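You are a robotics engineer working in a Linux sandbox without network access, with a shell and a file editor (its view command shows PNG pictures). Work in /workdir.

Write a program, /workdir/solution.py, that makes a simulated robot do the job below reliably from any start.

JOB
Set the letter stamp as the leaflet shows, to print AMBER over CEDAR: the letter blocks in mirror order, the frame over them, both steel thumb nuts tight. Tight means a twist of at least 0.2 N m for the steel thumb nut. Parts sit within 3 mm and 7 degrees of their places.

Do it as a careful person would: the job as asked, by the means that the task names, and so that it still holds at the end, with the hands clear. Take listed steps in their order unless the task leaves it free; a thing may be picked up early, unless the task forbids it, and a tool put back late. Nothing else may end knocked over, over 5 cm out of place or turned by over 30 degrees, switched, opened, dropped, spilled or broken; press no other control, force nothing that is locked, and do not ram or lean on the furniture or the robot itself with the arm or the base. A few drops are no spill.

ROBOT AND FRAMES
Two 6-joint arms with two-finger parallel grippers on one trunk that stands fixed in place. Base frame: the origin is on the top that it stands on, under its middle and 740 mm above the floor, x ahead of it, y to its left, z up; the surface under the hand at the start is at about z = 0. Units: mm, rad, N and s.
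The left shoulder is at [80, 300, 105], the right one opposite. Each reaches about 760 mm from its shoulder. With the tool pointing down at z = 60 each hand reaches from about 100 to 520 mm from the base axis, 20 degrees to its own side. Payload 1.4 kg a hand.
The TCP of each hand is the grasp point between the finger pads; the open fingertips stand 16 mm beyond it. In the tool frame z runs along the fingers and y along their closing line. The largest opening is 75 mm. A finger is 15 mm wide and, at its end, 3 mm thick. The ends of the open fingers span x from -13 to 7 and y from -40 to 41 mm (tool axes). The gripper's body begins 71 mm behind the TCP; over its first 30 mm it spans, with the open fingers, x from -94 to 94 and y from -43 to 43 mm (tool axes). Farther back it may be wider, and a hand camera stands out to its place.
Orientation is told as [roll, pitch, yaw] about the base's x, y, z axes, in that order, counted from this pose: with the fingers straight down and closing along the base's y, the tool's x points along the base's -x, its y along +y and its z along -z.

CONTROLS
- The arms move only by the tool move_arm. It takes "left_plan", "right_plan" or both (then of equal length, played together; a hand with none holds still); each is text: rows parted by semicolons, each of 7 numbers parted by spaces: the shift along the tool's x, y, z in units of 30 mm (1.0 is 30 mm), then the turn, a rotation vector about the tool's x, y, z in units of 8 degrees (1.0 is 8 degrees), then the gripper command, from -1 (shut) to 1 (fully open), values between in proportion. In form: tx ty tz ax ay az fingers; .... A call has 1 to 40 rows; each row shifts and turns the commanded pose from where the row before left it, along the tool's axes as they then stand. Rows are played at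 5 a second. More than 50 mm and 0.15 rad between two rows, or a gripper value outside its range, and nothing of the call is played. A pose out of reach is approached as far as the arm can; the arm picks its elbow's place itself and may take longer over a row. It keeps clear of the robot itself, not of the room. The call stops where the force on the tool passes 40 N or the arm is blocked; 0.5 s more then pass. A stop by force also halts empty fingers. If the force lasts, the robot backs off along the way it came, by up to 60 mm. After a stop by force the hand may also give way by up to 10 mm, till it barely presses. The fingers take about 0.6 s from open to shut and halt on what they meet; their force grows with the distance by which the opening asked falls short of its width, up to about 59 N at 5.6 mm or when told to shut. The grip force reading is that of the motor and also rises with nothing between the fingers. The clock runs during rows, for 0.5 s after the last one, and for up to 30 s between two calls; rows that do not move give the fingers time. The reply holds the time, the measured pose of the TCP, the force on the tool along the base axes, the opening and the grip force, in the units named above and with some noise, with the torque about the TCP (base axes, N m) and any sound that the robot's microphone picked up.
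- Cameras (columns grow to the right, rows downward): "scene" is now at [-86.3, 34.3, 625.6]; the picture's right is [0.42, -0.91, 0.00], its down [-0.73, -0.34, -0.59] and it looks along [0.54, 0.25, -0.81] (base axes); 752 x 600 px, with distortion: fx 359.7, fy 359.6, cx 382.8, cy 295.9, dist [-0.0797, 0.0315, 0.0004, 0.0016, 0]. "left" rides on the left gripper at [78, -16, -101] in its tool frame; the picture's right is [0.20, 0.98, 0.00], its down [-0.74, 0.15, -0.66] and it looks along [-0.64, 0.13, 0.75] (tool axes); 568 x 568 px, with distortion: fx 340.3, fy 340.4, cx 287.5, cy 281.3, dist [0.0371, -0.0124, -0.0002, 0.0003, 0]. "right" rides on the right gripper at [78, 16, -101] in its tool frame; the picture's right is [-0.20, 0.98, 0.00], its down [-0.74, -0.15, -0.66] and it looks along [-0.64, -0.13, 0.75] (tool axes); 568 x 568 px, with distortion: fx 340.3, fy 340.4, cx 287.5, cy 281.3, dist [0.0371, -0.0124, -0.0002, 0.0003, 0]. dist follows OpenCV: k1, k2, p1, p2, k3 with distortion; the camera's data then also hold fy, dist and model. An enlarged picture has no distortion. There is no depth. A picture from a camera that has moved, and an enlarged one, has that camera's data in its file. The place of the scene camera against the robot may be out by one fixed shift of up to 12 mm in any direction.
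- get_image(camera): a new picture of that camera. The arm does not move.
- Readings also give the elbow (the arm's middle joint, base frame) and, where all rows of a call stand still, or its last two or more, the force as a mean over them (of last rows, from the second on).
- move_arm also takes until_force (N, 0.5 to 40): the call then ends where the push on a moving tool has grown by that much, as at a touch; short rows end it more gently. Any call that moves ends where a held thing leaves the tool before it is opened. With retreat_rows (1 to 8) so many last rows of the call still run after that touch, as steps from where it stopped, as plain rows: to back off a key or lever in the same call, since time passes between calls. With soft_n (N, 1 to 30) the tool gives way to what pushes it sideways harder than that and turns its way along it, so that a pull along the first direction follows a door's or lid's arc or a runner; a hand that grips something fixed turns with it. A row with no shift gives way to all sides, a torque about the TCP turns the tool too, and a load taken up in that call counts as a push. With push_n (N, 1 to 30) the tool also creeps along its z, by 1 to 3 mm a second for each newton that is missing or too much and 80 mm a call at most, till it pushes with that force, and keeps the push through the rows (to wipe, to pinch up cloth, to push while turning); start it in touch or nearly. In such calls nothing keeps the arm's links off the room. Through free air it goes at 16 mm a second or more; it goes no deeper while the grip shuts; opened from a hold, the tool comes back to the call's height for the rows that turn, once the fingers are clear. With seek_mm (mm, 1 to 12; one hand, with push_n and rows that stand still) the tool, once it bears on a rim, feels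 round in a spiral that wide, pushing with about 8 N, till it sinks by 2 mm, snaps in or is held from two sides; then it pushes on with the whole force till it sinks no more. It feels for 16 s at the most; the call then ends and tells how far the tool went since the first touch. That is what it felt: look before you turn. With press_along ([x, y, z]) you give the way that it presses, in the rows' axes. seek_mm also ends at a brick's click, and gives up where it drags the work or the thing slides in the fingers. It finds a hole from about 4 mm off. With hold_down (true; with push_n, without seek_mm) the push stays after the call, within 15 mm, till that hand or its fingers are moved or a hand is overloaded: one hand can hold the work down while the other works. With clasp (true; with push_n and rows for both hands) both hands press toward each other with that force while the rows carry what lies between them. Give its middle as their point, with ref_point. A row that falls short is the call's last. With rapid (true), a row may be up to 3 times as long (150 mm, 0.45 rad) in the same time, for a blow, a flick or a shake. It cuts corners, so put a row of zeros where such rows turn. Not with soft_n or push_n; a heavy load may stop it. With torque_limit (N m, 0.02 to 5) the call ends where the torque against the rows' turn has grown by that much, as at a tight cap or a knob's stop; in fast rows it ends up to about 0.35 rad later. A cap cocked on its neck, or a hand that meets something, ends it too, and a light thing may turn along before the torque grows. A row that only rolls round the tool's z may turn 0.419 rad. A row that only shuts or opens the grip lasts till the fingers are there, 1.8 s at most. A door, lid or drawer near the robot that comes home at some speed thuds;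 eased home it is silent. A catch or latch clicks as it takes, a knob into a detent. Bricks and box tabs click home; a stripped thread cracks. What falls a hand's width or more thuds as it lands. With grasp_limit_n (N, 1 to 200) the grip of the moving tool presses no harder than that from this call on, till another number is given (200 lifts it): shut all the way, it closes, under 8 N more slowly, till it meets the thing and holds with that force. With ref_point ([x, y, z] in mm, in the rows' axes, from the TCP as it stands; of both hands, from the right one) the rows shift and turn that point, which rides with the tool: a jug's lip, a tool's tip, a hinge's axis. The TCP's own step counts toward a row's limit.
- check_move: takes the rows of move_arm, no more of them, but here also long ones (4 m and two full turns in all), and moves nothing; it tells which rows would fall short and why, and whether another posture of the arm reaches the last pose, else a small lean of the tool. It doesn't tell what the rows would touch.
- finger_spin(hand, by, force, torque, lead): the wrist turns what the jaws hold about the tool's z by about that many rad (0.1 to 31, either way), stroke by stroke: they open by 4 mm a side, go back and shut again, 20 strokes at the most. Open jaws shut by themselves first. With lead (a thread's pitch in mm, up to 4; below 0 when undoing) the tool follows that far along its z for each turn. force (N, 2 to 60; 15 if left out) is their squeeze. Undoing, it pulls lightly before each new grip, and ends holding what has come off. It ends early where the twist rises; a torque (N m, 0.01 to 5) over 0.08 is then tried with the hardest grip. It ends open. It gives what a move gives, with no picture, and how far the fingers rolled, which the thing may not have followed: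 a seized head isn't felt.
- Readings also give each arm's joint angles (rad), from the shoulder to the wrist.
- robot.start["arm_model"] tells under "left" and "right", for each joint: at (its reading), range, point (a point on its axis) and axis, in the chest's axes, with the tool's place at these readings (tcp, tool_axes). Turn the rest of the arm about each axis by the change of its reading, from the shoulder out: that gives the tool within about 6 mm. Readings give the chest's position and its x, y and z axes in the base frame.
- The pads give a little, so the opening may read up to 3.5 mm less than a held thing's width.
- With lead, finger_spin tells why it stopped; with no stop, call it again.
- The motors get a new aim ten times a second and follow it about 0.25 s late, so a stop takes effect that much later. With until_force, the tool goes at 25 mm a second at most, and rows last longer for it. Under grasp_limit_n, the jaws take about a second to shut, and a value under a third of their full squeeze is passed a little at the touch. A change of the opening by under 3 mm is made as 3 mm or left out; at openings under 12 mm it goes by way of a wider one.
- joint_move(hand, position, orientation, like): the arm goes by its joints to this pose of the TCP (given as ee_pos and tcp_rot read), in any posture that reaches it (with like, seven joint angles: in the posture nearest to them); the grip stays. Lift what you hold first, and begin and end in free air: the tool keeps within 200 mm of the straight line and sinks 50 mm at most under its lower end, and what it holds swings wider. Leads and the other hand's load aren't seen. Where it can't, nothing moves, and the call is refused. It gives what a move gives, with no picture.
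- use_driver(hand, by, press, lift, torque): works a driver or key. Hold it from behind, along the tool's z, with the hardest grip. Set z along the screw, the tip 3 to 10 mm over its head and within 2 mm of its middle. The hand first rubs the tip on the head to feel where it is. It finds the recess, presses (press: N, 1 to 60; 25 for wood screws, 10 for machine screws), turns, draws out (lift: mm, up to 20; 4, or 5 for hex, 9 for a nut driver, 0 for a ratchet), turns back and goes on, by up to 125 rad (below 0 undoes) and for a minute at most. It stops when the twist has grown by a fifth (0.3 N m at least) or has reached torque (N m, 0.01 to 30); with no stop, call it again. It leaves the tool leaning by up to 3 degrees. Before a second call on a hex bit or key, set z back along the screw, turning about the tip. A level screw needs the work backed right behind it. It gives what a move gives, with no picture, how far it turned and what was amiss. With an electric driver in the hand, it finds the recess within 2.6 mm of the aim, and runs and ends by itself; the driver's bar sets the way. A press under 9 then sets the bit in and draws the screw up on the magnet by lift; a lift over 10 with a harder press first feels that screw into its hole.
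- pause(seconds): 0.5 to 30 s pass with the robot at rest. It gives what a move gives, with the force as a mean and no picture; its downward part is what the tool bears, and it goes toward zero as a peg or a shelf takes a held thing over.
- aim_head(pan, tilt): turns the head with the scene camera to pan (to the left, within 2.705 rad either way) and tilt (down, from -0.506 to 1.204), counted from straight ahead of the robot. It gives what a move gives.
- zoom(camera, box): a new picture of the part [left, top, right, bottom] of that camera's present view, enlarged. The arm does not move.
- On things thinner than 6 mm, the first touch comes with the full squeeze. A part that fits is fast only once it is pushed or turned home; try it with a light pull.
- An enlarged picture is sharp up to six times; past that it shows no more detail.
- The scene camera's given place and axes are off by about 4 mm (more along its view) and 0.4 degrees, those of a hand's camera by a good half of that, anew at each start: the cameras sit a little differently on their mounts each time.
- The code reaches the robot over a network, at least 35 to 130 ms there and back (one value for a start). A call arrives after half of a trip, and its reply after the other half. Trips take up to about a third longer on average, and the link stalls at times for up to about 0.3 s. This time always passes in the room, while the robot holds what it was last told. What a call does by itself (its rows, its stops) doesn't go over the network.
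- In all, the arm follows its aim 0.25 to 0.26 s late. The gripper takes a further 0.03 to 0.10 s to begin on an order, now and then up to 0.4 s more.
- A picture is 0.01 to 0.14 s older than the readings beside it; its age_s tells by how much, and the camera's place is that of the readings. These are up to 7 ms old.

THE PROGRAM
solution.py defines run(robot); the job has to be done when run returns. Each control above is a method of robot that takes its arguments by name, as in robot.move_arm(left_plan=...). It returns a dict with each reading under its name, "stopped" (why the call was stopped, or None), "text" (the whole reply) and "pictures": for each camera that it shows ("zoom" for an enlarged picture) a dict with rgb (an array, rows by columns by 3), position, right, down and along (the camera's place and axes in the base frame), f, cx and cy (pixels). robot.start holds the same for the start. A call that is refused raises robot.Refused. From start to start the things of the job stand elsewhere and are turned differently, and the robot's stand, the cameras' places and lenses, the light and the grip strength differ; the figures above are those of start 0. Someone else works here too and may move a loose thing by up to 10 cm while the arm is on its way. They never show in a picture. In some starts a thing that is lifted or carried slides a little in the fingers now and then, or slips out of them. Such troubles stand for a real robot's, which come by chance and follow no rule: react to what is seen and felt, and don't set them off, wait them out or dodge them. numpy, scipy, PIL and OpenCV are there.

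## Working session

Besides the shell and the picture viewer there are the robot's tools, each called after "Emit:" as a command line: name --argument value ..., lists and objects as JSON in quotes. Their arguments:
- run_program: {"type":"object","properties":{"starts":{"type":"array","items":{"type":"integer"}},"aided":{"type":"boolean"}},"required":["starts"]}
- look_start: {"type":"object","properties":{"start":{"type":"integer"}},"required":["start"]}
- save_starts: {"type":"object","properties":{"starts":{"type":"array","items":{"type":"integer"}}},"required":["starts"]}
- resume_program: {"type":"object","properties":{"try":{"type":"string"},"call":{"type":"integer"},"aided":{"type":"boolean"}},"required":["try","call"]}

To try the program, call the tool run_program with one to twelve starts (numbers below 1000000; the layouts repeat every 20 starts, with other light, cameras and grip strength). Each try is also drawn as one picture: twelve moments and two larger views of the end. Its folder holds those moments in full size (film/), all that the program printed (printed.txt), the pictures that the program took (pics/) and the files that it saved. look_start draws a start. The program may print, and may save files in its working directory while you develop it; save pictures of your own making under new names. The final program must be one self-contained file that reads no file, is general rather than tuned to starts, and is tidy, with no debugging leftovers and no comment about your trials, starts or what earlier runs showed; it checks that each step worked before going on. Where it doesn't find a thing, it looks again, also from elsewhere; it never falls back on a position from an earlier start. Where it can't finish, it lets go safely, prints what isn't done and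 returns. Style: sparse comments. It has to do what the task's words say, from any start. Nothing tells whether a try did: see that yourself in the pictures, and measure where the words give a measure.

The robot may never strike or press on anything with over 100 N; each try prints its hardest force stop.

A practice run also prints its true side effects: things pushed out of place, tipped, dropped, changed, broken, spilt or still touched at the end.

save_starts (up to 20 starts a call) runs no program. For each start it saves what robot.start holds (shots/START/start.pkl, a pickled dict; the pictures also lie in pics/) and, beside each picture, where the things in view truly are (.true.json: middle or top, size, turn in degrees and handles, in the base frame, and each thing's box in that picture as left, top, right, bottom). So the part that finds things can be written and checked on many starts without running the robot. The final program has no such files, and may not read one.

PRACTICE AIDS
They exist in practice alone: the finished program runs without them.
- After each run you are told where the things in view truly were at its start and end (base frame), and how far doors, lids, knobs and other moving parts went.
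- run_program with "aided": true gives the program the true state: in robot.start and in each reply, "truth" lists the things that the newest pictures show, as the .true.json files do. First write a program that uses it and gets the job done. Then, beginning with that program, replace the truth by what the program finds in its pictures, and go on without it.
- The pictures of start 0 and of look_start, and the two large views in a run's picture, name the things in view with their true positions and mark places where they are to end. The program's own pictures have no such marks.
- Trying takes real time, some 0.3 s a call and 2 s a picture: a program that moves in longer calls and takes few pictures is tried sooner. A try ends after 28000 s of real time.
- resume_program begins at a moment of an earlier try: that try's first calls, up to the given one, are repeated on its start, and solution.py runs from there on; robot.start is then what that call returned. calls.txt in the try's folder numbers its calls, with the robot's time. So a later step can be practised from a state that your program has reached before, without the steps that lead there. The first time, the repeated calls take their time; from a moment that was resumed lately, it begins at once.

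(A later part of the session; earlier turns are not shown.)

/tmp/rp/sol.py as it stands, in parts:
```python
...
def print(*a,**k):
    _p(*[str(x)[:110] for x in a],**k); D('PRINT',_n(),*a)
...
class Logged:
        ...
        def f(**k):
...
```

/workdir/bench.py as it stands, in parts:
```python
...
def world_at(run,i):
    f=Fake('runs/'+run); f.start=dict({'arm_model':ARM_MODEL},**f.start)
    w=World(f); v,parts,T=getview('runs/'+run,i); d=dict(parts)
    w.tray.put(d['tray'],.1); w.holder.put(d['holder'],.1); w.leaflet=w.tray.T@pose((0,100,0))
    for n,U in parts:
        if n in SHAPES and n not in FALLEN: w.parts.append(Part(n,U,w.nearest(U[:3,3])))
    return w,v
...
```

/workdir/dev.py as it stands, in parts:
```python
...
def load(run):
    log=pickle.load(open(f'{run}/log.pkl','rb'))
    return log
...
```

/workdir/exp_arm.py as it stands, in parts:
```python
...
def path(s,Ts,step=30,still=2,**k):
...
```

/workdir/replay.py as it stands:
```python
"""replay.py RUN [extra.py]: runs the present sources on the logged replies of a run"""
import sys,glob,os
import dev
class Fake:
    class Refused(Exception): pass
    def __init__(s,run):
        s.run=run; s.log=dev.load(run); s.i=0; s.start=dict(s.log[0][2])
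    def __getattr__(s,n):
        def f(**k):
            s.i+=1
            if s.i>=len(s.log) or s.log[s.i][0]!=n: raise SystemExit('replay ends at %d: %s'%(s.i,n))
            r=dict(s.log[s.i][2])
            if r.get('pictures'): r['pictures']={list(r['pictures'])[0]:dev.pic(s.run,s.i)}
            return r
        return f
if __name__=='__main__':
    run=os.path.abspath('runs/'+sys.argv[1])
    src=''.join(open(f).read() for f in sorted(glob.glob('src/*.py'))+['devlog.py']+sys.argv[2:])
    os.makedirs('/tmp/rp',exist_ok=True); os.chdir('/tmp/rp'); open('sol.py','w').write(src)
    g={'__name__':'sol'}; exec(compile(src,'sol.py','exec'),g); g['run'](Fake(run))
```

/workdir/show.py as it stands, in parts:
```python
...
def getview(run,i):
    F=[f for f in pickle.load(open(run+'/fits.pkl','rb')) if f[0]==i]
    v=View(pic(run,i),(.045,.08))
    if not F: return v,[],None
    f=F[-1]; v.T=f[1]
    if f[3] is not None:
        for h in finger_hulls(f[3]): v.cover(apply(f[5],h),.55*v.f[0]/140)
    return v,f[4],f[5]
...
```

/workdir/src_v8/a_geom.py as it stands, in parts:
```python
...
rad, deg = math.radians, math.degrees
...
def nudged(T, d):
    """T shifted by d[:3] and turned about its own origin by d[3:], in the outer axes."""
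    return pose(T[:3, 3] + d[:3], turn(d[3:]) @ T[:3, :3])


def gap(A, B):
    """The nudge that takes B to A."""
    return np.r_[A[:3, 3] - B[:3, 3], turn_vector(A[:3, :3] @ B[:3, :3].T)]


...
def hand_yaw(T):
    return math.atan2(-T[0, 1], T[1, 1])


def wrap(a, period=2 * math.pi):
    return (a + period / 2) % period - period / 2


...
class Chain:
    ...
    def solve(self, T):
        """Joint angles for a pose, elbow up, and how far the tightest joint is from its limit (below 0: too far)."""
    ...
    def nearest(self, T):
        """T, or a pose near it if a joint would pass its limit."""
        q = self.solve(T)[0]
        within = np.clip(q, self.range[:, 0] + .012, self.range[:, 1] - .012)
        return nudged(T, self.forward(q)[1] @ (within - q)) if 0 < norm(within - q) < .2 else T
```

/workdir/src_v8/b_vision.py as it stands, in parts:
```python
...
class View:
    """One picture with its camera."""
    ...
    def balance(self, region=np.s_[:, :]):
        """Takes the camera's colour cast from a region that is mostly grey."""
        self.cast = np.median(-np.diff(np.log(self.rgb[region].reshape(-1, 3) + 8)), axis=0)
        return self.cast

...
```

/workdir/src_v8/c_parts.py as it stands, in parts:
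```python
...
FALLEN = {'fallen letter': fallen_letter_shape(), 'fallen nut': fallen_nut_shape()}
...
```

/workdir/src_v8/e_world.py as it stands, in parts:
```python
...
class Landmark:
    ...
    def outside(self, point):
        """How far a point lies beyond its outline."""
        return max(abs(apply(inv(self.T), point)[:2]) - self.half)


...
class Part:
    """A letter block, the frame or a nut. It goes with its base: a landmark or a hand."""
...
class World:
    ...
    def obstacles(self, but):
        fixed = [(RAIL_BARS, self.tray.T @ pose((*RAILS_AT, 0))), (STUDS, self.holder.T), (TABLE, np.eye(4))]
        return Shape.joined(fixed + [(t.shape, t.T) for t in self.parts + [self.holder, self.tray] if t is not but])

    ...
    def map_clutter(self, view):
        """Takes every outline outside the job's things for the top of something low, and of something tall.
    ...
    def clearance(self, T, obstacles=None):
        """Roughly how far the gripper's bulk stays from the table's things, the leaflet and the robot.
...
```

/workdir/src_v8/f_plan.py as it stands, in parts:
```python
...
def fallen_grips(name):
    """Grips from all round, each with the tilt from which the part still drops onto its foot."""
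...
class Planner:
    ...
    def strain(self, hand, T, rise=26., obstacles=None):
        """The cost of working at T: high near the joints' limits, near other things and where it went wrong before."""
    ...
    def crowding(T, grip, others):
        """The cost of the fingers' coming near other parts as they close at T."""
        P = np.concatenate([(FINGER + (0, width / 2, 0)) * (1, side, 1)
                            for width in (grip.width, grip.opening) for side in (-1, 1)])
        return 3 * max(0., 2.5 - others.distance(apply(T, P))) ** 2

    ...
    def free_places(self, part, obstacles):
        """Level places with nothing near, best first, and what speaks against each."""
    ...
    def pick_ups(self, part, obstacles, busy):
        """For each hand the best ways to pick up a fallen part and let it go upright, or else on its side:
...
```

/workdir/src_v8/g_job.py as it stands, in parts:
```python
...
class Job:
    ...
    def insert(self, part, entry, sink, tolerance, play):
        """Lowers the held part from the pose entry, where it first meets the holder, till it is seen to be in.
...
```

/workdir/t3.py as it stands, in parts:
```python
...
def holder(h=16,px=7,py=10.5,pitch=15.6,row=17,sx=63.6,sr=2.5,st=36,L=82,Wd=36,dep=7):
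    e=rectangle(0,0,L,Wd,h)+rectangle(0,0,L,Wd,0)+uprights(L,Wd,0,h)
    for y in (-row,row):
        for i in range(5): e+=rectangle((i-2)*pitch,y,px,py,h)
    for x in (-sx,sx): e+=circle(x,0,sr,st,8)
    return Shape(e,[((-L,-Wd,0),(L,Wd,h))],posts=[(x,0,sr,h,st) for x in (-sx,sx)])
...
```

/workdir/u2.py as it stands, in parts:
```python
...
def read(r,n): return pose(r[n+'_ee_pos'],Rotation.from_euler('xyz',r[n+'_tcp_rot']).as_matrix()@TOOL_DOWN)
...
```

```bash
cd /workdir && sed -n 298,335p src/e_world.py; cat src/d_hand.py
```

```text
                likeness = max(likeness, .75)
            if fit.support > .74 and fit.count > (50 if name == 'frame' else 20) and likeness > .55:
                score = likeness + fit.support + .1 * expected + .15 * front
                best = max(best, (score, (name, fit.T)), key=lambda b: b[0])
            elif fit.support < .55 and name in LETTERS and rank == 0:
                break
        return best[1]

    def gather(self, view, middle, half):
        """Adds the loose parts that a picture shows within half mm of a place."""
        def at(z):
            return np.r_[middle[:2], z]

        places = letter_guesses(view, at(30), half)
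        if 'frame' in self.missing():
            places.insert(0, [('frame', T) for T in outline_guesses(FRAME, view, at(22), half, steps(1.57, .05), 3)])
        if 'nut' in self.missing():
            places += [[('nut', T)] for T in outline_guesses(NUT, view, at(20), half, (0,), 8)]
        for guesses in places:
            printed = self.before_leaflet(apply(guesses[0][1], (0, 0, 20))) < 12
            found = None if printed or self.taken(*guesses[0], 5) else self.identify(guesses, view)
            if found and not self.taken(*found, 9):
                self.add(*found, view.T[:3, 3])

    def add(self, name, T, eye):
        """Notes a part that seems to stand; on the tray's rim, or where it can't be taken, it counts as fallen."""
        at = T[:3, 3]
        if kind(name) in MIDDLE and name in self.wanted():
            if abs(self.tray.outside(at) + 3) < 15 or self.failures(T) > 1:
                name, T = 'fallen ' + kind(name), shifted(T, MIDDLE[kind(name)] * UP)
        self.parts.append(Part(name, T, self.nearest(at), eye=eye))

    def taken(self, name, T, within):
        """Whether another part is known to be there, or the frame over it; a nut on a stud is not loose."""
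        if kind(name) == 'nut' and STUDS.distance(apply(inv(self.holder.T), T[None, :3, 3]) * (1, 1, 0)) < 6:
            return True
        for part in self.parts:
            d, near = apply(inv(part.T), T[:3, 3]), within + 7 * ('nut' in (name, part.name))


# ---------------------------------------------------------------- what is believed, the cameras and the hands

class Trouble(Exception):
    """A step didn't work."""


class Belief:
    """One Kalman filter over the errors of arms and cameras and the places of tray and holder."""

    def __init__(self):
        self.x, self.P = np.zeros(0), np.zeros((0, 0))

    def add(self, spread):
        block = slice(len(self.x), len(self.x) + len(spread))
        self.x = np.r_[self.x, np.zeros(len(spread))]
        self.P = np.pad(self.P, (0, len(spread)))
        self.loosen(block, spread)
        return block

    def loosen(self, block, spread, keep=1.):
        self.x[block] *= keep
        self.P[block] *= keep
        self.P[:, block] *= keep
        self.P[block, block] += np.diag(np.square(spread))

    def learn(self, C, S, moved, information):
        """Takes in a fit that moved a pose whose error is C x, with the covariance S before the fit."""
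        gain = self.P @ C.T @ np.linalg.inv(S)
        self.x += gain @ moved
        self.P -= gain @ (S - np.linalg.inv(np.linalg.inv(S) + information)) @ gain.T


class Head:
    """The scene camera."""

    def __init__(self, robot, belief):
        self.robot, self.belief = robot, belief
        self.block = belief.add([8, 8, 8] + [rad(.5)] * 3)
        self.wide = None

    @property
    def T(self):
        return nudged(self.wide.given, self.belief.x[self.block])

    def basis(self):
        return np.eye(6)

    def place(self, view):
        view.T = nudged(view.given, self.belief.x[self.block])
        return view

    def aim(self, pan, tilt):
        self.robot.aim_head(pan=pan, tilt=tilt)
        self.robot.pause(seconds=.5)
        self.belief.loosen(self.block, [1, 1, 1] + [rad(.1)] * 3)
        return self.picture()

    def picture(self):
        self.wide = View(self.robot.get_image(camera='scene')['pictures']['scene'])
        self.wide.balance()
        return self.place(self.wide)

    def zoom(self, points, margin):
        """An enlarged picture of some points and margin mm around them."""
        wide = self.place(self.wide)
        uv = wide.project(points)
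        middle = (uv.min(0) + uv.max(0)) / 2
        half = np.ptp(uv, axis=0) / 2 + margin * wide.f / wide.local(points)[:, 2].mean()
        half = np.array([1.25, 1.]) * min(280., max(half[0] / 1.25, half[1], 40.))
        middle = np.clip(middle, half, (wide.w, wide.h) - half)
        box = [int(v) for v in (*(middle - half), *(middle + half))]
        return self.place(View(self.robot.zoom(camera='scene', box=box)['pictures']['zoom'], wide.cast))


class Hand:
    """One arm with its gripper and camera. Poses called M are as the arm reads them, those called T are true."""

    PLAY = np.array([1., 1., .8, rad(.3), rad(.3), rad(.3)])

    def __init__(self, robot, belief, side):
        start = robot.start
        self.robot, self.belief, self.side = robot, belief, side
        self.chain = Chain(start['arm_model'][side], pose(start['chest position'], np.array(start['chest axes']).T))
        self.block = belief.add(np.r_[[rad(2.2)] * 6, [rad(.7)] * 4, [1.] * 3, self.PLAY])
        self.play = slice(self.block.stop - 6, self.block.stop)
        self.note(start)
        self.aim, self.opening = self.M, 75.
        self.lenses, self.mount, self.cast, self.visited = {}, np.eye(4), (0, 0), []

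    def note(self, reply):
        self.reply = reply
        turned = Rotation.from_euler('xyz', reply[self.side + '_tcp_rot']).as_matrix()
        self.M = pose(reply[self.side + '_ee_pos'], turned @ TOOL_DOWN)
        self.width = reply[self.side + '_width']

    def basis(self, M=None):
        """How the true pose depends on joint offsets, sag under the hand's weight, the arm's foot and play."""
        M = self.M if M is None else M
        J = self.chain.forward(self.chain.solve(M)[0])[1]
        lever = J[2] + np.cross(J[3:].T, M[:3, :3] @ (-25, 0, -120))[:, 2]
        return np.c_[J, J[:, 1:5] * lever[1:5] / (300, 300, 100, 100), np.eye(6)[:, :3], np.eye(6)]

    def true(self, M):
        return nudged(M, self.basis(M) @ self.belief.x[self.block])

    @property
    def T(self):
        return self.true(self.M)

    def command(self, T):
        """The pose to ask for so that the hand truly gets to T."""
        M = T
        for _ in range(2):
            M = nudged(M, gap(T, self.true(M)))
        return M

    def knows(self, T):
        """Whether it has looked from about that pose before, so that its errors there are known."""
        return any(norm(gap(U, T) / (150, 150, 999, 1.1, 1.1, 1.1)) < 1 for U in self.visited)

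    # pictures

    def place(self, view):
        view.T = self.T @ self.mount @ self.lenses[view.lens]
        return view

    def picture(self, lens='wide'):
        if lens == 'wide':
            view = View(self.robot.get_image(camera=self.side)['pictures'][self.side])
            self.cast = view.balance(GRIPPER_IN_VIEW)
        else:
            view = View(self.robot.zoom(camera=self.side, box=CLOSE_UP)['pictures']['zoom'], self.cast)
        view.lens = lens
        self.M = view.given @ inv(self.lenses.setdefault(lens, inv(self.M) @ view.given))
        view.T = self.mount @ self.lenses[lens]
        for hull in finger_hulls(self.width):
            view.cover(hull, .55 * view.f[0] / 140)
        self.visited.append(self.T)
        return self.place(view)

    def find_fingers(self):
        """Sets the camera's place on the gripper by where it sees the open fingers."""
        view = View(self.robot.get_image(camera=self.side)['pictures'][self.side])
        view.T = self.lenses.setdefault('wide', inv(self.M) @ view.given)
        shape, covariance = finger_shape(self.width), doubt([2.5] * 3 + [rad(.2)] * 3)
        guesses = [pose(U[:3, 3]) for U in search_edges(shape, [np.eye(4)], view, 9, keep=2)] + [np.eye(4)]
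        fit = max((fit_edges(shape, U, [view], covariance, 5, prior=np.eye(4), spacing=7) for U in guesses),
                  key=lambda f: f.support)
        if fit.support > .75:
            self.mount = inv(fit.T)
        return fit.support > .75

    # moves

    def run(self, poses, openings=None, rest=0, **options):
        """Plays one row for each pose. Returns why it stopped early, if it did."""
        poses = list(poses) or [self.aim]
        openings = [self.opening] * len(poses) if openings is None else list(openings)
        poses = [self.chain.nearest(M) for M in poses]
        steps = [(M, opening) for start, end, opening in zip([self.aim] + poses, poses, openings)
                 for M in self.line(end, 45, start)] + [(poses[-1], openings[-1])] * rest
        before, stopped = self.M, None
        for first in range(0, len(steps), 40):
            rows = []
            for M, self.opening in steps[first:first + 40]:
                step, self.aim = inv(self.aim) @ M, M
                rows.append((*step[:3, 3] / 30, *turn_vector(step) / rad(8), self.opening / 37.5 - 1))
            plan = ';'.join(' '.join('%.5f' % v for v in row) for row in rows)
            self.note(self.robot.move_arm(**{self.side + '_plan': plan}, **options))
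            stopped, short = self.reply['stopped'], 'out of reach' in self.reply['text']
            if short and norm(gap(self.M, self.aim) * (1, 1, 1, 100, 100, 100)) > 20:
                stopped = stopped or 'out of reach'
            if stopped or short:
                self.aim = self.M
            if stopped:
                break
        self.moved(before)
        return stopped

    def moved(self, before):
        d = gap(self.M, before)
        keep = math.exp(-(norm(d[:3]) + 100 * norm(d[3:]) + 8) / 150)
        self.belief.loosen(self.play, self.PLAY * math.sqrt(1 - keep ** 2), keep)

    def line(self, M, step=12., start=None, least=1):
        """Poses along the straight way to M."""
        start = self.aim if start is None else start
        d = gap(M, start)
        n = max(least, math.ceil(max(norm(d[:3]) / step, norm(d[3:]) / min(.145, step / 100))))
        return [nudged(start, d * (i + 1) / n) for i in range(n)]

    def reachable(self, M):
        """M, leant outward as far as the arm needs."""
        axis = np.cross(np.r_[M[:2, 3] - self.chain.point[0, :2], 0], UP)
        for lean in np.radians(np.arange(0, 62, 2.)):
            leant = nudged(M, np.r_[0, 0, 0, axis / norm(axis) * lean])
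            if self.chain.solve(leant)[1] > .04:
                return leant
        return M

    def polar(self, M):
        """A pose as bearing, distance and height from the arm's foot, then lean and roll from that bearing."""
        d = M[:2, 3] - self.chain.point[0, :2]
        bearing = math.atan2(d[1], d[0])
        R = turn(-bearing * UP) @ M[:3, :3]
        lean = np.cross(-UP, R[:, 2])
        lean *= math.atan2(norm(lean), -R[2, 2]) / max(norm(lean), 1e-9)
        return np.array([bearing, norm(d), M[2, 3], lean[0], lean[1], hand_yaw(turn(-lean) @ R)])

    def unpolar(self, bearing, distance, z, lean_x, lean_y, roll):
        local = pose((distance, 0, z), turn((lean_x, lean_y, 0)) @ turn(roll * UP) @ TOOL_DOWN)
        return flat(*self.chain.point[0, :2], 0, bearing) @ local

    def way(self, M, height):
        """Poses up to a height, round the arm's foot and down to M."""
        a, b = self.polar(self.aim), self.polar(M)
        top = (0, 0, 1, 0, 0, 0)
        corners = [a, a + np.multiply(top, max(0, height - a[2])), b + np.multiply(top, max(0, height - b[2])), b]
        poses = [self.aim]
        for (p, q), step in zip(zip(corners, corners[1:]), (14, 28, 18)):
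            n = math.ceil(norm((q - p) * (p[1], 1, 1, 250, 250, 220)) / step * 1.3)
            for t in np.arange(1, n + 1) / max(n, 1):
                eased = t - .3 * math.sin(2 * math.pi * t) / (2 * math.pi)
                poses += self.line(self.reachable(self.unpolar(*(p + (q - p) * eased))), 40, poses[-1])
        return poses[1:]

    def wind_up(self, M, start, rise):
        """Poses that come down on M with the slack of the gears always taken up the same way."""
        above = shifted(M, rise * UP)
        q = self.chain.solve(above)[0]
        wound = nudged(above, self.chain.forward(q)[1] @ np.radians(WIND_UP))
        return (self.line(wound, 10, start, 2) + [wound] + self.line(above, 10, wound, 3) + [above]
                + self.line(M, 6, above))

    def come_to(self, M, rise, height=None):
        """Comes down on M from rise mm above it; with a height, from afar and at that height."""
        if height is None:
            poses = self.line(shifted(self.aim, rise * UP), 10)
        else:
            poses = self.way(shifted(M, rise * UP), height)
        self.check(self.run(poses + self.wind_up(M, (poses or [self.aim])[-1], rise), rest=2))

    def slide(self, d, step=6., rest=0):
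        self.check(self.run(self.line(shifted(self.aim, d), step), rest=rest))

    def check(self, stopped):
        if stopped:
            raise Trouble('the %s hand stopped: %s' % (self.side, stopped))

    def set_opening(self, opening, step=75.):
        start = self.width if self.opening < self.width else self.opening
        n = max(1, math.ceil(abs(opening - start) / step))
        openings = np.linspace(start, opening, n + 1)[1:]
        self.run([self.aim] * n, openings, rest=1)

    def grip(self, width):
        """Shuts the fingers gently on something of about that width; tells whether they hold it."""
        openings = list(np.arange(self.opening - 3.1, width - 7, -3.1)) + [0.]
        self.run([self.aim] * len(openings), openings, rest=1)
        return self.holds(width)

    def holds(self, width):
        return width - 4.2 < self.width < width + 1.2


CLOSE_UP, GRIPPER_IN_VIEW = [137, 80, 437, 380], np.s_[440:540, 150:400]
WIND_UP = (1., 0, 0, 0, 2.1, 2.5)
```

```bash
cd /workdir && cat devlog.py x8.py sm.sh ex.sh rc.sh bench.py multi.py; ls runs | tail -12
```

```text
import pickle, time as _time
np.set_printoptions(precision=2,suppress=True,linewidth=200)
_LOG=open('dev.txt','w')
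def D(*a): _p(*a,file=_LOG,flush=True)
_p=print
def print(*a,**k):
    _p(*[str(x)[:110] for x in a],**k); D('PRINT',_n(),*a)
U6=np.array([1,1,1,57.3,57.3,57.3])
ARM_MODEL={'left': {'at': [0.00419, 0.43459, 0.0, 1.26693, 1.43484, 1.56573, 0.00855], 'range': [[-2.58309, 3.01942], [-1.53589, 2.05949], [0.0, 0.0], [0.03491, 3.05433], [-1.53589, 1.53589], [0.03491, 3.10669], [-2.05949, 2.05949]], 'point': [[60.0, 300.0, -40.9], [80.0, 299.9, 0.0], [80.0, 299.9, 0.0], [191.2, 299.4, 239.5], [441.9, 298.4, 267.0], [481.8, 298.2, 193.2], [442.5, 298.2, 157.7]], 'axis': [[0.0, 0.0, -1.0], [0.0042, 1.0, 0.0], [0.0, 0.0, 0.0], [0.0042, 1.0, 0.0], [0.0042, 1.0, 0.0], [1.0, -0.0042, 0.0052], [-0.0051, 0.005, 1.0]], 'slides': [False, False, False, False, False, False, False], 'tcp': [399.1, 297.4, 26.5], 'tool_axes': [[-1.0, -0.0045, -0.0051], [-0.0044, 1.0, -0.0051], [0.0051, -0.005, -1.0]]}, 'right': {'at': [0.00384, 0.43406, 0.0, 1.27077, 1.43292, 1.56661, 0.00803], 'range': [[-2.58309, 3.01942], [-1.53589, 2.05949], [0.0, 0.0], [0.03491, 3.05433], [-1.53589, 1.53589], [0.03491, 3.10669], [-2.05949, 2.05949]], 'point': [[60.0, -300.0, -40.9], [80.0, -299.9, 0.0], [80.0, -299.9, 0.0], [191.0, -299.5, 239.6], [441.8, -298.5, 266.3], [481.6, -298.3, 192.4], [442.3, -298.4, 157.0]], 'axis': [[0.0, 0.0, 1.0], [-0.0039, 1.0, 0.0], [0.0, 0.0, 0.0], [-0.0039, 1.0, 0.0], [-0.0039, 1.0, 0.0], [-1.0, -0.0039, -0.0038], [0.0037, 0.0042, -1.0]], 'slides': [False, False, False, False, False, False, False], 'tcp': [398.7, -297.6, 25.8], 'tool_axes': [[-1.0, 0.0042, -0.0037], [0.0042, 1.0, 0.0043], [0.0037, 0.0042, -1.0]]}}
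class Logged:
    def __init__(s,robot):
        s._r=robot; s.start=dict({'arm_model':ARM_MODEL},**robot.start); s.Refused=robot.Refused; s.log=[('start',{},s.strip(robot.start))]; s.pics=0
    def strip(s,r):
        r=dict(r); r['pictures']={c:{k:v for k,v in p.items() if k!='rgb'} for c,p in r.get('pictures',{}).items()}
        return r
    def __getattr__(s,n):
        def f(**k):
            try: r=getattr(s._r,n)(**k)
            except s._r.Refused as e:
                s.log.append((n,k,{'refused':str(e)})); D('REFUSED',n,e); raise
            s.log.append((n,k,s.strip(r)))
            if r.get('pictures'): s.pics+=1
            if r.get('stopped') or 'out of reach' in r['text']: D('  STOP',len(s.log)-1,r.get('stopped'),r['text'][:150].replace('\n',' | '))
            for line in r['text'].split('\n'):
                if 'sound' in line.lower() or 'heard' in line.lower(): D('  HEARD',len(s.log)-1,line)
            return r
        return f
_R=[None]; _FITS=[]
def _n(): return len(_R[0].log)-1
def _wrap(cls,name,after):
    old=getattr(cls,name,None)
    if old is None: return
    def new(self,*a,**k):
        r=old(self,*a,**k); after(self,r,*a,**k); return r
    setattr(cls,name,new)
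_sight=World.sight
def sight(self,eye,view,mark,without=None):
    L=mark.T; V=eye.place(view).T; t=_time.process_time(); r=_sight(self,eye,view,mark,without)
    D('  [%d] sight'%_n(),getattr(eye,'side','head'),mark.name,None if r is None else (gap(r.T,L)*U6,round(r.support,2),r.count),round(_time.process_time()-t,1))
    _FITS.append((_n(),view.T,view.lens,getattr(eye,'width',None),[(p.name,p.T) for p in self.parts+[self.holder,self.tray]],eye.T))
    return r
World.sight=sight
def _note(self,view,hand,extra=()):
    if _FITS and _FITS[-1][0]==_n(): _FITS.pop()
    _FITS.append((_n(),view.T,view.lens,getattr(hand,'width',None),[(p.name,p.T) for p in self.parts+[self.holder,self.tray]],getattr(hand,'T',None)))
def _inh(self,r,part,view,standing=False):
    D('  [%d] in_hand'%_n(),part.name,'standing' if standing else '',gap(part.local,part.gripped)*U6,round(r.support,2),r.count); _note(self,view,part.base)
_wrap(World,'in_hand',_inh)
def _seat(self,r,seat,view):
    ok=self.seated(seat) is not None
    if ok or r.support>.55 or view.lens=='close': D('  [%d] seat'%_n(),seat,SEATS[seat][0],ok,gap(r.T,self.holder.T@SEATS[seat][1])*U6,round(r.support,2),r.count,round(SHAPES[SEATS[seat][0]].likeness(view,r.T),2) if seat<10 else '')
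_wrap(World,'check_seat',_seat)
_find=World.find
def find(self,part,view):
    T=part.T; t=_time.process_time(); _find(self,part,view); D('  [%d] find'%_n(),part.name,gap(part.T,T)*U6,round(_time.process_time()-t,1))
World.find=find
def _gather(self,r,view,*a):
    D('  [%d] gather'%_n(),''.join(p.name if len(p.name)==1 else '?' if p.name in FALLEN else p.name[0] for p in self.parts),dict(self.missing())); _note(self,view,None)
_wrap(World,'gather',_gather)
def _survey(self,r,*a):
    D('  survey',' '.join('%s(%.1f,%.1f,%.1f,%.0f)'%(p.name,*p.T[:3,3],deg(yaw_of(p.T))) for p in self.parts+[self.holder,self.tray]))
_wrap(World,'survey',_survey)
def tilt_of(T): return math.acos(min(1., max(-1., T[2, 2])))
_IN=[None]
def _ran(s,r,poses,openings=None,rest=0,**o):
    f=s.reply[s.side+'_wrist_force']; t=s.reply[s.side+'_torque'][2]
    if 'torque_limit' in o: D('  [%d] stroke'%_n(),str(r)[:30],f,t,s.width)
    elif _IN[0]=='tighten' and rest==2 and len(poses)==1: D('  [%d] twist'%_n(),t)
    elif _IN[0]=='lay_down' and rest==2: D('  [%d] touch'%_n(),f[2])
_wrap(Hand,'run',_ran)
def _slid(s,r,d,step=6.,rest=0):
    if _IN[0]=='insert' and step==1.5 and np.ndim(d) and not isinstance(d,np.ndarray): D('   try',_n(),s.reply[s.side+'_wrist_force'])
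_wrap(Hand,'slide',_slid)
def _inside(name):
    old=getattr(Job,name)
    def new(self,*a,**k):
        _IN[0]=name
        try: return old(self,*a,**k)
        finally: _IN[0]=None
    setattr(Job,name,new)
for _k in ('insert','tighten','lay_down'): _inside(_k)
_route=Planner.route
_take=Job.take
def take(self,hand,part,grip):
    D('TAKE',_n(),part.name,hand.side,'lean %.0f'%deg(math.acos(-grip.T[2,2]))); _take(self,hand,part,grip)
Job.take=take
_sd=Job.set_down
def set_down(self,part,*a):
    D('DOWN',_n(),part.name,'slid %.1f'%part.slid()); _sd(self,part,*a)
Job.set_down=set_down
def _tum(s,r,name,view,middle,half,part=None):
    r=r[0] if r else (0,None)
    if r[0] or part: D('  [%d] tumbled'%_n(),name,round(r[0],2),None if r[1] is None else (r[1][:3,3],round(deg(tilt_of(r[1])))))
    if part and r[1] is not None: _FITS.append((_n(),view.T,view.lens,_FITS[-1][3],[(p.name,r[1] if p is part else p.T) for p in s.parts+[s.holder,s.tray]],_FITS[-1][5]))
_wrap(World,'tumbled',_tum)
_wrap(Planner,'righting',lambda s,r,part,b:D('RIGHT',_n(),part.name,*([] if not r.hand else [r.hand.side,'cost %.1f'%r.cost,'w',r.grip.width,'phi',r.grip.lean,'pick',(part.T@r.grip.T)[2,:3],'put',(r.goal@r.grip.T)[2,:3],'at',r.goal[:3,3],'tilt %.0f'%deg(tilt_of(r.goal))])))
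_wrap(Job,'leave',lambda s,r,part,*a:D('SET',_n(),part.name))
_wrap(Job,'tighten',lambda s,r,*a:D('TIGHT',_n()))
_wrap(World,'orient',lambda s,r,v:D('  [%d] orient'%_n(),s.oriented,deg(yaw_of(s.holder.T))))
_wrap(Job,'settle',lambda s,r,*a,**k:D('  [%d] settled'%_n(),r*U6))
_wrap(Hand,'find_fingers',lambda s,r:D('fingers',s.side,r,gap(s.mount,np.eye(4))*U6))
_wrap(Hand,'grip',lambda s,r,*a,**k:D('  [%d] grip'%_n(),s.width,r))
_run=run
def run(robot):
    r=_R[0]=Logged(robot)
    try: _run(r)
    finally:
        pickle.dump(r.log,open('log.pkl','wb')); pickle.dump(_FITS,open('fits.pkl','wb'))
        _p('calls',len(r.log),'pics',r.pics)

_J=[None]; _dropped=set(); _count=[None]; _rng=[None]
_init=Job.__init__
def _i2(self,robot): _init(self,robot); _J[0]=self
Job.__init__=_i2
_lo=Job.lift_over
def _lift(self,part,T):
    w=self.world
    if _rng[0] is None: _rng[0]=np.random.default_rng(int(abs(w.holder.T[0,3])*1000)%9973)
    key=sum(map(bool,map(w.seated,range(13))))
    if key not in _dropped:
        _dropped.add(key)
        if _rng[0].random()<DROP_P[kind(part.name)]: _count[0]=int(_rng[0].integers(4,40))
    _lo(self,part,T)
Job.lift_over=_lift
_hr=Hand.run
def _run2(self,poses,openings=None,rest=0,**o):
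    poses=list(poses); held=_J[0].world.held() if _J[0] else None
    if _count[0] is not None and (held is None or openings is not None): _count[0]=None
    if _count[0] is not None:
        if _count[0]<len(poses):
            k=_count[0]; _count[0]=None; poses=(poses+[poses[-1]]*2)[:k+2]; n=len(poses)
            _hr(self,poses,[0]*k+[self.width+7]*(n-k),rest=1)
            _hr(self,[self.aim]*2,[0,0],rest=1) if held.name!='frame' else None
            self.width=min(self.width,1.)
            r=self.robot.get_image(camera='scene')
            D('DROP',_n(),held.name,held.T[:3,3]); _pending[0]=True
            if held.name=='frame': _J[0].world.parts.remove(held); _J[0].world.upset=True; self.width=70
            return 'forced drop'
        _count[0]-=len(poses)
    return _hr(self,poses,openings,rest,**o)
Hand.run=_run2
_pending=[False]
_sv=World.survey
def _sv2(self,*a):
    try: _sv(self,*a)
    finally:
        if self.upset:
            tr=self.robot.get_image(camera='scene').get('truth',[])
            D('TRUTH',_n(),[(t['name'][-5:],t['centre'],t['yaw'],t['tilt']) for t in tr if t['tilt']])
World.survey=_sv2
DROP_P={'letter':.35,'frame':1.,'nut':.7}
#!/bin/sh
for r in "$@"; do echo; printf "== $r "; awk '/^   try/{n++} /^TAKE/{printf "%s",substr($4,1,1)} /^DOWN/{printf "{down %s %s %s}",$2,$3,$5; n=0} /^SET/{printf "%s%s ",$3,(n>1?"(" n ")":""); n=0} /\] stroke/{printf "."} /^TIGHT/{printf "T "} /^RIGHT/{printf "<up %s %s>",$2,$4} /^PRINT|STOP|HEARD|REFUSED/{print "\n   " substr($0,1,110)}' runs/$r/dev.txt; done; echo
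#!/bin/sh
# ex.sh run from to : log lines of these calls
awk -v a=$2 -v b=$3 '{ if (match($0,/\[[0-9]+\]/) && RSTART<4) n=substr($0,RSTART+1,RLENGTH-2)+0; else if ($1 ~ /^(RIGHT|TAKE|SET|PRINT|DOWN|TIGHT|STOP)$/) n=$2+0; if (n>=a && n<=b) print }' runs/$1/dev.txt | grep -v "\] seat [0-9] " | sed 's/array//g; s/np.float64//g; s/  */ /g; s/(the readings.*//; s/([(]*\[/[/g; s/\[ /[/g' | cut -c1-${4:-130}
#!/bin/sh
# rc.sh run from to : recovery lines
awk -v a=$2 -v b=$3 '{ if (match($0,/\[[0-9]+\]/) && RSTART<4) n=substr($0,RSTART+1,RLENGTH-2)+0; else if ($1 ~ /^(RIGHT|TAKE|SET|PRINT|DOWN|TIGHT|STOP|DROP|TRUTH)$/) n=$2+0; if (n>=a && n<=b) print }' runs/$1/dev.txt | grep "tumbled\|RIGHT\|touch\|PRINT\|TAKE.*fallen\|STOP\|DROP\|TRUTH\|^SET${4:+\\|$4}" | sed 's/array//g; s/  */ /g; s/fallen letter/FL/; s/Looking again: //; s/\([0-9]\)\.[0-9]*\([],]\| *\]\)/\1\2/g; s/(the readings.*//' | cut -c1-125
"""offline worlds from logged fits"""
exec(open('show.py').read().split("if __name__")[0])
import time
from replay import Fake
_src=open('devlog.py').read(); exec(_src[_src.index('ARM_MODEL='):_src.index('class Logged')])
def world_at(run,i):
    f=Fake('runs/'+run); f.start=dict({'arm_model':ARM_MODEL},**f.start)
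    w=World(f); v,parts,T=getview('runs/'+run,i); d=dict(parts)
    w.tray.put(d['tray'],.1); w.holder.put(d['holder'],.1); w.leaflet=w.tray.T@pose((0,100,0))
    for n,U in parts:
        if n in SHAPES and n not in FALLEN: w.parts.append(Part(n,U,w.nearest(U[:3,3])))
    return w,v
def distinct_(found,d=9):
    best=[]
    for r in sorted(found,key=lambda r:-r[0]):
        if all(norm(r[1][:3,3]-b[1][:3,3])>d for b in best): best.append(r)
    return best
"""multi.py scale half cols run:idx ... (negative idx: no overlay)"""
from show import *
scale=float(sys.argv[1]); half=int(sys.argv[2]); cols=int(sys.argv[3]); ims=[]; run=None
for a in sys.argv[4:]:
    if ':' in a: run,a=a.split(':')
    ims.append(show('runs/'+run,abs(int(a)),scale,half,int(a)>0))
sheet(ims,'/tmp/a.png',cols,[a[-6:] for a in sys.argv[4:]])
038_start35
039_start39
040_start43
040_start44
040_start45
040_start46
040_start47
040_start48
041_start20
041_start25
041_start28
041_start36
```

```bash
cd /workdir && ./rc.sh 041_start25 740 900 | head -40; grep -n "survey" runs/041_start25/dev.txt | tail -3 | cut -c1-600; cat /tmp/z34.py | head -40
```

```text
SET 749 frame
SET 758 frame
DROP 771 nut [249.16 -39.51 63]
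PRINT 771 the right hand stopped: forced drop
 [783] tumbled fallen nut 1.37 (([267, -98. , 5]), 180)
TRUTH 784 [('b nut', [271, -91, 8], -132, 180)]
RIGHT 784 fallen nut
 [788] tumbled fallen nut 1.14 (([267, -98, 5]), 180)
RIGHT 788 fallen nut
PRINT 788 no hand gets at the fallen nut
 [800] tumbled fallen nut 1.35 (([267, -97, 5]), 180)
TRUTH 801 [('b nut', [271, -91, 8], -132, 180)]
RIGHT 801 fallen nut
 [806] tumbled fallen nut 1.26 (([268.1 , -97, 5]), 180)
RIGHT 806 fallen nut
PRINT 806 no hand gets at the fallen nut
 [818] tumbled fallen nut 1.34 (([267, -98.4 , 5]), 180)
TRUTH 819 [('b nut', [271, -91, 8], -132, 180)]
RIGHT 819 fallen nut
 [823] tumbled fallen nut 1.26 (([268. , -97, 5]), 180)
RIGHT 823 fallen nut
PRINT 823 no hand gets at the fallen nut
 [835] tumbled fallen nut 1.32 (([267, -98, 5]), 180)
TRUTH 836 [('b nut', [271, -91, 8], -132, 180)]
RIGHT 836 fallen nut
 [841] tumbled fallen nut 1.4 (([268, -97, 5]), 180)
RIGHT 841 fallen nut
PRINT 841 no hand gets at the fallen nut
 [854] tumbled fallen nut 1.34 (([268, -96, 5]), 180)
TRUTH 855 [('b nut', [271, -91, 8], -132, 180)]
RIGHT 855 fallen nut
 [859] tumbled fallen nut 1.2 (([267, -97, 5]), 180)
RIGHT 859 fallen nut
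PRINT 859 no hand gets at the fallen nut
 [871] tumbled fallen nut 1.39 (([267.6 , -99, 5]), 180)
TRUTH 872 [('b nut', [271, -91, 8], -132, 180)]
RIGHT 872 fallen nut
 [877] tumbled fallen nut 1.17 (([269, -98, 9]), 0)
RIGHT 877 fallen nut right cost 0.8 w 25.4 phi 0 pick [-0. -0. -1] put [ 0. 0. -1] at [250. -90. 9] tilt 0
TAKE 877 fallen nut right lean 0
919:  survey R(176.6,-50.4,12.0,157) E(163.0,-44.2,12.0,157) B(148.5,-38.4,12.0,157) M(134.2,-32.8,12.0,157) A(119.4,-26.4,12.0,157) R(190.5,-19.5,12.0,158) A(176.1,-12.9,12.0,157) D(161.8,-6.8,12.0,157) E(147.7,-1.0,12.0,157) C(132.8,5.4,12.0,157) frame(154.8,-22.4,21.4,157) L(308.1,97.1,6.2,-85) P(312.6,1.9,6.2,-102) K(304.3,139.1,6.2,-85) T(315.7,-126.5,6.2,-88) nut(341.1,-66.2,6.2,-0) fallen nut(250.1,-80.4,5.7,-4) holder(154.8,-22.4,0.0,157) tray(370.4,18.5,0.0,-85)
934:  survey R(177.6,-51.7,12.0,157) E(163.9,-45.7,12.0,157) B(149.3,-39.7,12.0,157) M(134.9,-33.9,12.0,157) A(120.3,-27.7,12.0,157) R(191.1,-20.8,12.0,158) A(176.7,-14.1,12.0,157) D(162.5,-8.1,12.0,157) E(148.3,-2.2,12.0,157) C(133.5,4.1,12.0,157) frame(155.5,-23.8,21.4,157) L(308.9,95.7,6.2,-86) P(313.3,0.5,6.2,-102) K(305.2,137.6,6.2,-85) T(316.2,-127.8,6.2,-87) nut(341.7,-67.6,6.2,-0) fallen nut(250.8,-81.7,5.6,-5) holder(155.5,-23.8,0.0,157) tray(371.1,16.9,0.0,-85)
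955:  survey R(176.5,-51.7,12.0,157) E(162.9,-45.6,12.0,157) B(148.2,-39.7,12.0,157) M(133.8,-33.8,12.0,157) A(119.2,-27.7,12.0,157) R(189.8,-20.8,12.0,158) A(175.7,-14.1,12.0,157) D(161.4,-8.0,12.0,157) E(147.3,-2.2,12.0,157) C(132.4,4.2,12.0,157) frame(154.4,-23.7,21.4,157) L(306.6,94.5,6.2,-85) P(310.8,-0.8,6.2,-102) K(303.0,136.4,6.2,-85) fallen letter(309.9,-131.7,19.2,-88) nut(339.1,-69.1,6.2,-0) fallen nut(249.8,-81.7,5.7,-2) holder(154.4,-23.7,0.0,157) tray(368.7,15.3,0.0,-85)
"""plans whole jobs offline: z34.py srcdir slice"""
import sys,glob,os,time,pickle
sys.path.insert(0,'/workdir')
from replay import Fake
import dev
exec(''.join(open(f).read() for f in sorted(glob.glob(sys.argv[1]+'/*.py'))))
_s=open('devlog.py').read(); exec(_s[_s.index('ARM_MODEL='):_s.index('class Logged')])
def setup(k):
    S=pickle.load(open('/tmp/sv/%02d.pkl'%k,'rb')); f=Fake(S['run']); f.start=dict({'arm_model':ARM_MODEL},**f.start)
    job=Job(f); w=job.world; w.tray.put(S['tray'],.1); w.holder.put(S['holder'],.1); w.leaflet=w.tray.T@pose((0,100,0))
    w.parts=[Part(n,T,w.tray) for n,T in S['parts']]; v=View(dev.pic(S['run'],7)); v.T=S['head']; w.map_clutter(v); return job,w
def old_apart(w,T):
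    return w.off_clutter(apply(T,GRIPPER))
if __name__=='__main__':
  for k in eval('range(20)[%s]'%sys.argv[2]):
    job,w=setup(k); out=[]; t=time.time()
    def take(hand,part,grip):
        a=old_apart(w,part.T@grip.T); job.hand=hand; job.g=grip
        out.append(hand.side[0]+part.name[0]+('!%d'%a if a<7 else ''))
    def down(part,mark,stop):
        a=old_apart(w,mark.T@stop@job.g.T); part.put(mark.T@stop); out[-1]='{'+out[-1]+('^%d'%a if a<7 else '')+'}'
    def insert(part,entry,*a):
        a=old_apart(w,w.holder.T@entry@job.g.T); out[-1]+=('^%d'%a if a<7 else ''); return True
    def leave(part,seat,o): part.base,part.local,part.seat=w.holder,SEATS[seat][1],seat
    job.take,job.set_down,job.insert,job.leave,job.call=take,down,insert,leave,lambda *a:False
    try:
        for row in (range(5),range(5,10)): job.set_row(row)
        g=frame_grips(12); leave(job.mount('frame',[flat(0,0,STUD_TOP,y) for y in (0,math.pi)],g,g,8,.7,30),10,0)
        for s in (11,12):
            job.set_nut(s); h,a,b=job.planner.stroke(w.seated(s).T,job.hand); job.hand=h; out.append('%d'%deg(a-b))
    except Trouble as e: out.append(str(e))
    print(k,' '.join(out),'%ds'%(time.time()-t),flush=True)
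```

```bash
cd /workdir && cat show.py | head -40; cat > /tmp/q1.py <<'EOF'
import sys; sys.path.insert(0,'/workdir')
exec(open('bench.py').read())
import dev
run='041_start25'
fits=pickle.load(open('runs/%s/fits.pkl'%run,'rb'))
print([f[0] for f in fits if 770<f[0]<790])
w,v=world_at(run,788)
_,parts,_=getview('runs/'+run,788)
for n,U in parts:
    if n in FALLEN: part=Part(n,U,w.nearest(U[:3,3])); w.parts.append(part); print(n,U[:3,3])
log=pickle.load(open('runs/%s/log.pkl'%run,'rb'))
print([(i,l[0],l[1]) for i,l in enumerate(log) if 772<i<786 and l[0]!='move_arm'])
EOF
./py /tmp/q1.py
```

```text
"""show.py run out scale half  idx... : overlays round the fingertips"""
import sys
exec(''.join(open(f).read() for f in sorted(__import__('glob').glob('src/*.py'))))
from dev import *
def shape_of(n):
    n=n.lstrip('*'); return dict(SHAPES,holder=HOLDER,tray=TRAY)[n]
def getview(run,i):
    F=[f for f in pickle.load(open(run+'/fits.pkl','rb')) if f[0]==i]
    v=View(pic(run,i),(.045,.08))
    if not F: return v,[],None
    f=F[-1]; v.T=f[1]
    if f[3] is not None:
        for h in finger_hulls(f[3]): v.cover(apply(f[5],h),.55*v.f[0]/140)
    return v,f[4],f[5]
def show(run,i,scale,half,over=True,gain=1.3):
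    v,parts,T=getview(run,i); v.rgb=pic(run,i)['rgb'].astype(np.float32)*gain
    items=[(shape_of(n),U,Shape.joined([(shape_of(m),W) for m,W in parts if W is not U and m!=n[1:] and not m.startswith("*")])) for n,U in parts if "*"+n not in dict(parts)]
    im=draw(v,items if over else [],scale)
    if half and T is not None:
        u,w=v.project(apply(T,(0,0,20))); u,w=int(u*scale),int(w*scale); h=int(half*scale)
        im=im[max(0,w-h):w+h,max(0,u-h):u+h]
    return im
if __name__=='__main__':
    run=sys.argv[1]; scale=float(sys.argv[2]); half=int(sys.argv[3]); I=sys.argv[4:]
    sheet([show('runs/'+run,abs(int(i)),scale,half,int(i)>0) for i in I],'/tmp/a.png',3 if len(I)!=4 else 2,I)
[779, 780, 781, 782, 783, 786, 788, 788]
fallen nut [267.84 -98.14   5.93]
[(776, 'aim_head', {'pan': 0, 'tilt': 1}), (777, 'pause', {'seconds': 0.5}), (778, 'get_image', {'camera': 'scene'}), (779, 'zoom', {'camera': 'scene', 'box': [280, 192, 467, 342]}), (780, 'zoom', {'camera': 'scene', 'box': [318, 310, 471, 432]}), (781, 'zoom', {'camera': 'scene', 'box': [252, 205, 406, 328]}), (782, 'zoom', {'camera': 'scene', 'box': [334, 198, 486, 320]}), (783, 'zoom', {'camera': 'scene', 'box': [305, 295, 486, 439]}), (784, 'get_image', {'camera': 'scene'})]
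```

```bash
cd /workdir && cat >> /tmp/q1.py <<'EOF'
F=[f for f in fits if f[0]==783][-1]
wide=View(dev.pic('runs/'+run,778)); wide.balance(); z=View(dev.pic('runs/'+run,783)); wide.T=nudged(wide.given,gap(F[1],z.given))
w.map_clutter(wide)
pl=Planner(w); ob=w.obstacles(part)
print('places',len(pl.free_places(part,ob)))
print('ups',[(round(c,1),h.side,g.lean,l,left) for c,h,g,l,left in pl.pick_ups(part,ob,None)])
rows=[]
for grip,tilt in fallen_grips(part.name):
    T=part.T@grip.T
    if T[2,2]>-.78 or T[2,0]<-.37: continue
    cr=pl.crowding(T,grip,ob)
    for left,lean in itertools.product((0,-1,1),(0,-14,14,-28,-38,-44)):
        askew=abs(wrap(grip.lean-90*left-lean,360))/(20 if left else tilt)
        if askew<=1:
            for h in w.hands:
                s=pl.strain(h,T,22,ob)
                rows.append((cr+s+grip.cost,cr,s,grip.cost,grip.lean,left,lean,h.side,round(deg(hand_yaw(T))),w.clearance(T,ob),h.chain.solve(T)[1]))
for r in sorted(rows)[:12]: print([round(float(x),2) if not isinstance(x,str) else x for x in r])
print(w.tray.outside(part.T[:3,3]),w.holder.outside(part.T[:3,3]))
EOF
./py /tmp/q1.py; ./py multi.py 1.2 0 2 041_start25:783 -788
```

```text
[779, 780, 781, 782, 783, 786, 788, 788]
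fallen nut [267.84 -98.14   5.93]
[(776, 'aim_head', {'pan': 0, 'tilt': 1}), (777, 'pause', {'seconds': 0.5}), (778, 'get_image', {'camera': 'scene'}), (779, 'zoom', {'camera': 'scene', 'box': [280, 192, 467, 342]}), (780, 'zoom', {'camera': 'scene', 'box': [318, 310, 471, 432]}), (781, 'zoom', {'camera': 'scene', 'box': [252, 205, 406, 328]}), (782, 'zoom', {'camera': 'scene', 'box': [334, 198, 486, 320]}), (783, 'zoom', {'camera': 'scene', 'box': [305, 295, 486, 439]}), (784, 'get_image', {'camera': 'scene'})]
places 30
ups []
[43.73, 18.75, 20.98, 4.0, -150.0, -1.0, -44.0, 'left', 28.0, -12.02, 0.25]
[229.78, 1.53, 224.25, 4.0, -150.0, -1.0, -44.0, 'left', -152.0, -84.8, 0.25]
[242.91, 18.75, 224.16, 0.0, -150.0, -1.0, -44.0, 'left', -152.0, -84.8, 0.26]
[244.16, 17.97, 224.19, 2.0, -150.0, -1.0, -44.0, 'left', -152.0, -84.8, 0.25]
[367.25, 18.75, 346.5, 2.0, -150.0, -1.0, -44.0, 'right', -52.0, -110.3, 0.63]
[369.25, 18.75, 346.5, 4.0, -150.0, -1.0, -44.0, 'right', -52.0, -110.3, 0.62]
[519.4, 18.75, 496.65, 4.0, -150.0, -1.0, -44.0, 'right', -72.0, -136.0, 0.48]
[526.33, 1.72, 520.61, 4.0, -150.0, -1.0, -44.0, 'right', -92.0, -139.15, 0.05]
[inf, 1.53, inf, 4.0, -150.0, -1.0, -44.0, 'right', -152.0, -84.8, -0.64]
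[inf, 1.55, inf, 4.0, -150.0, -1.0, -44.0, 'left', -172.0, -inf, 0.42]
[inf, 1.55, inf, 4.0, -150.0, -1.0, -44.0, 'right', -172.0, -inf, -0.13]
[inf, 1.6, inf, 4.0, -150.0, -1.0, -44.0, 'left', -132.0, -91.15, -0.31]
25.035132198071608 51.85656439158271
```

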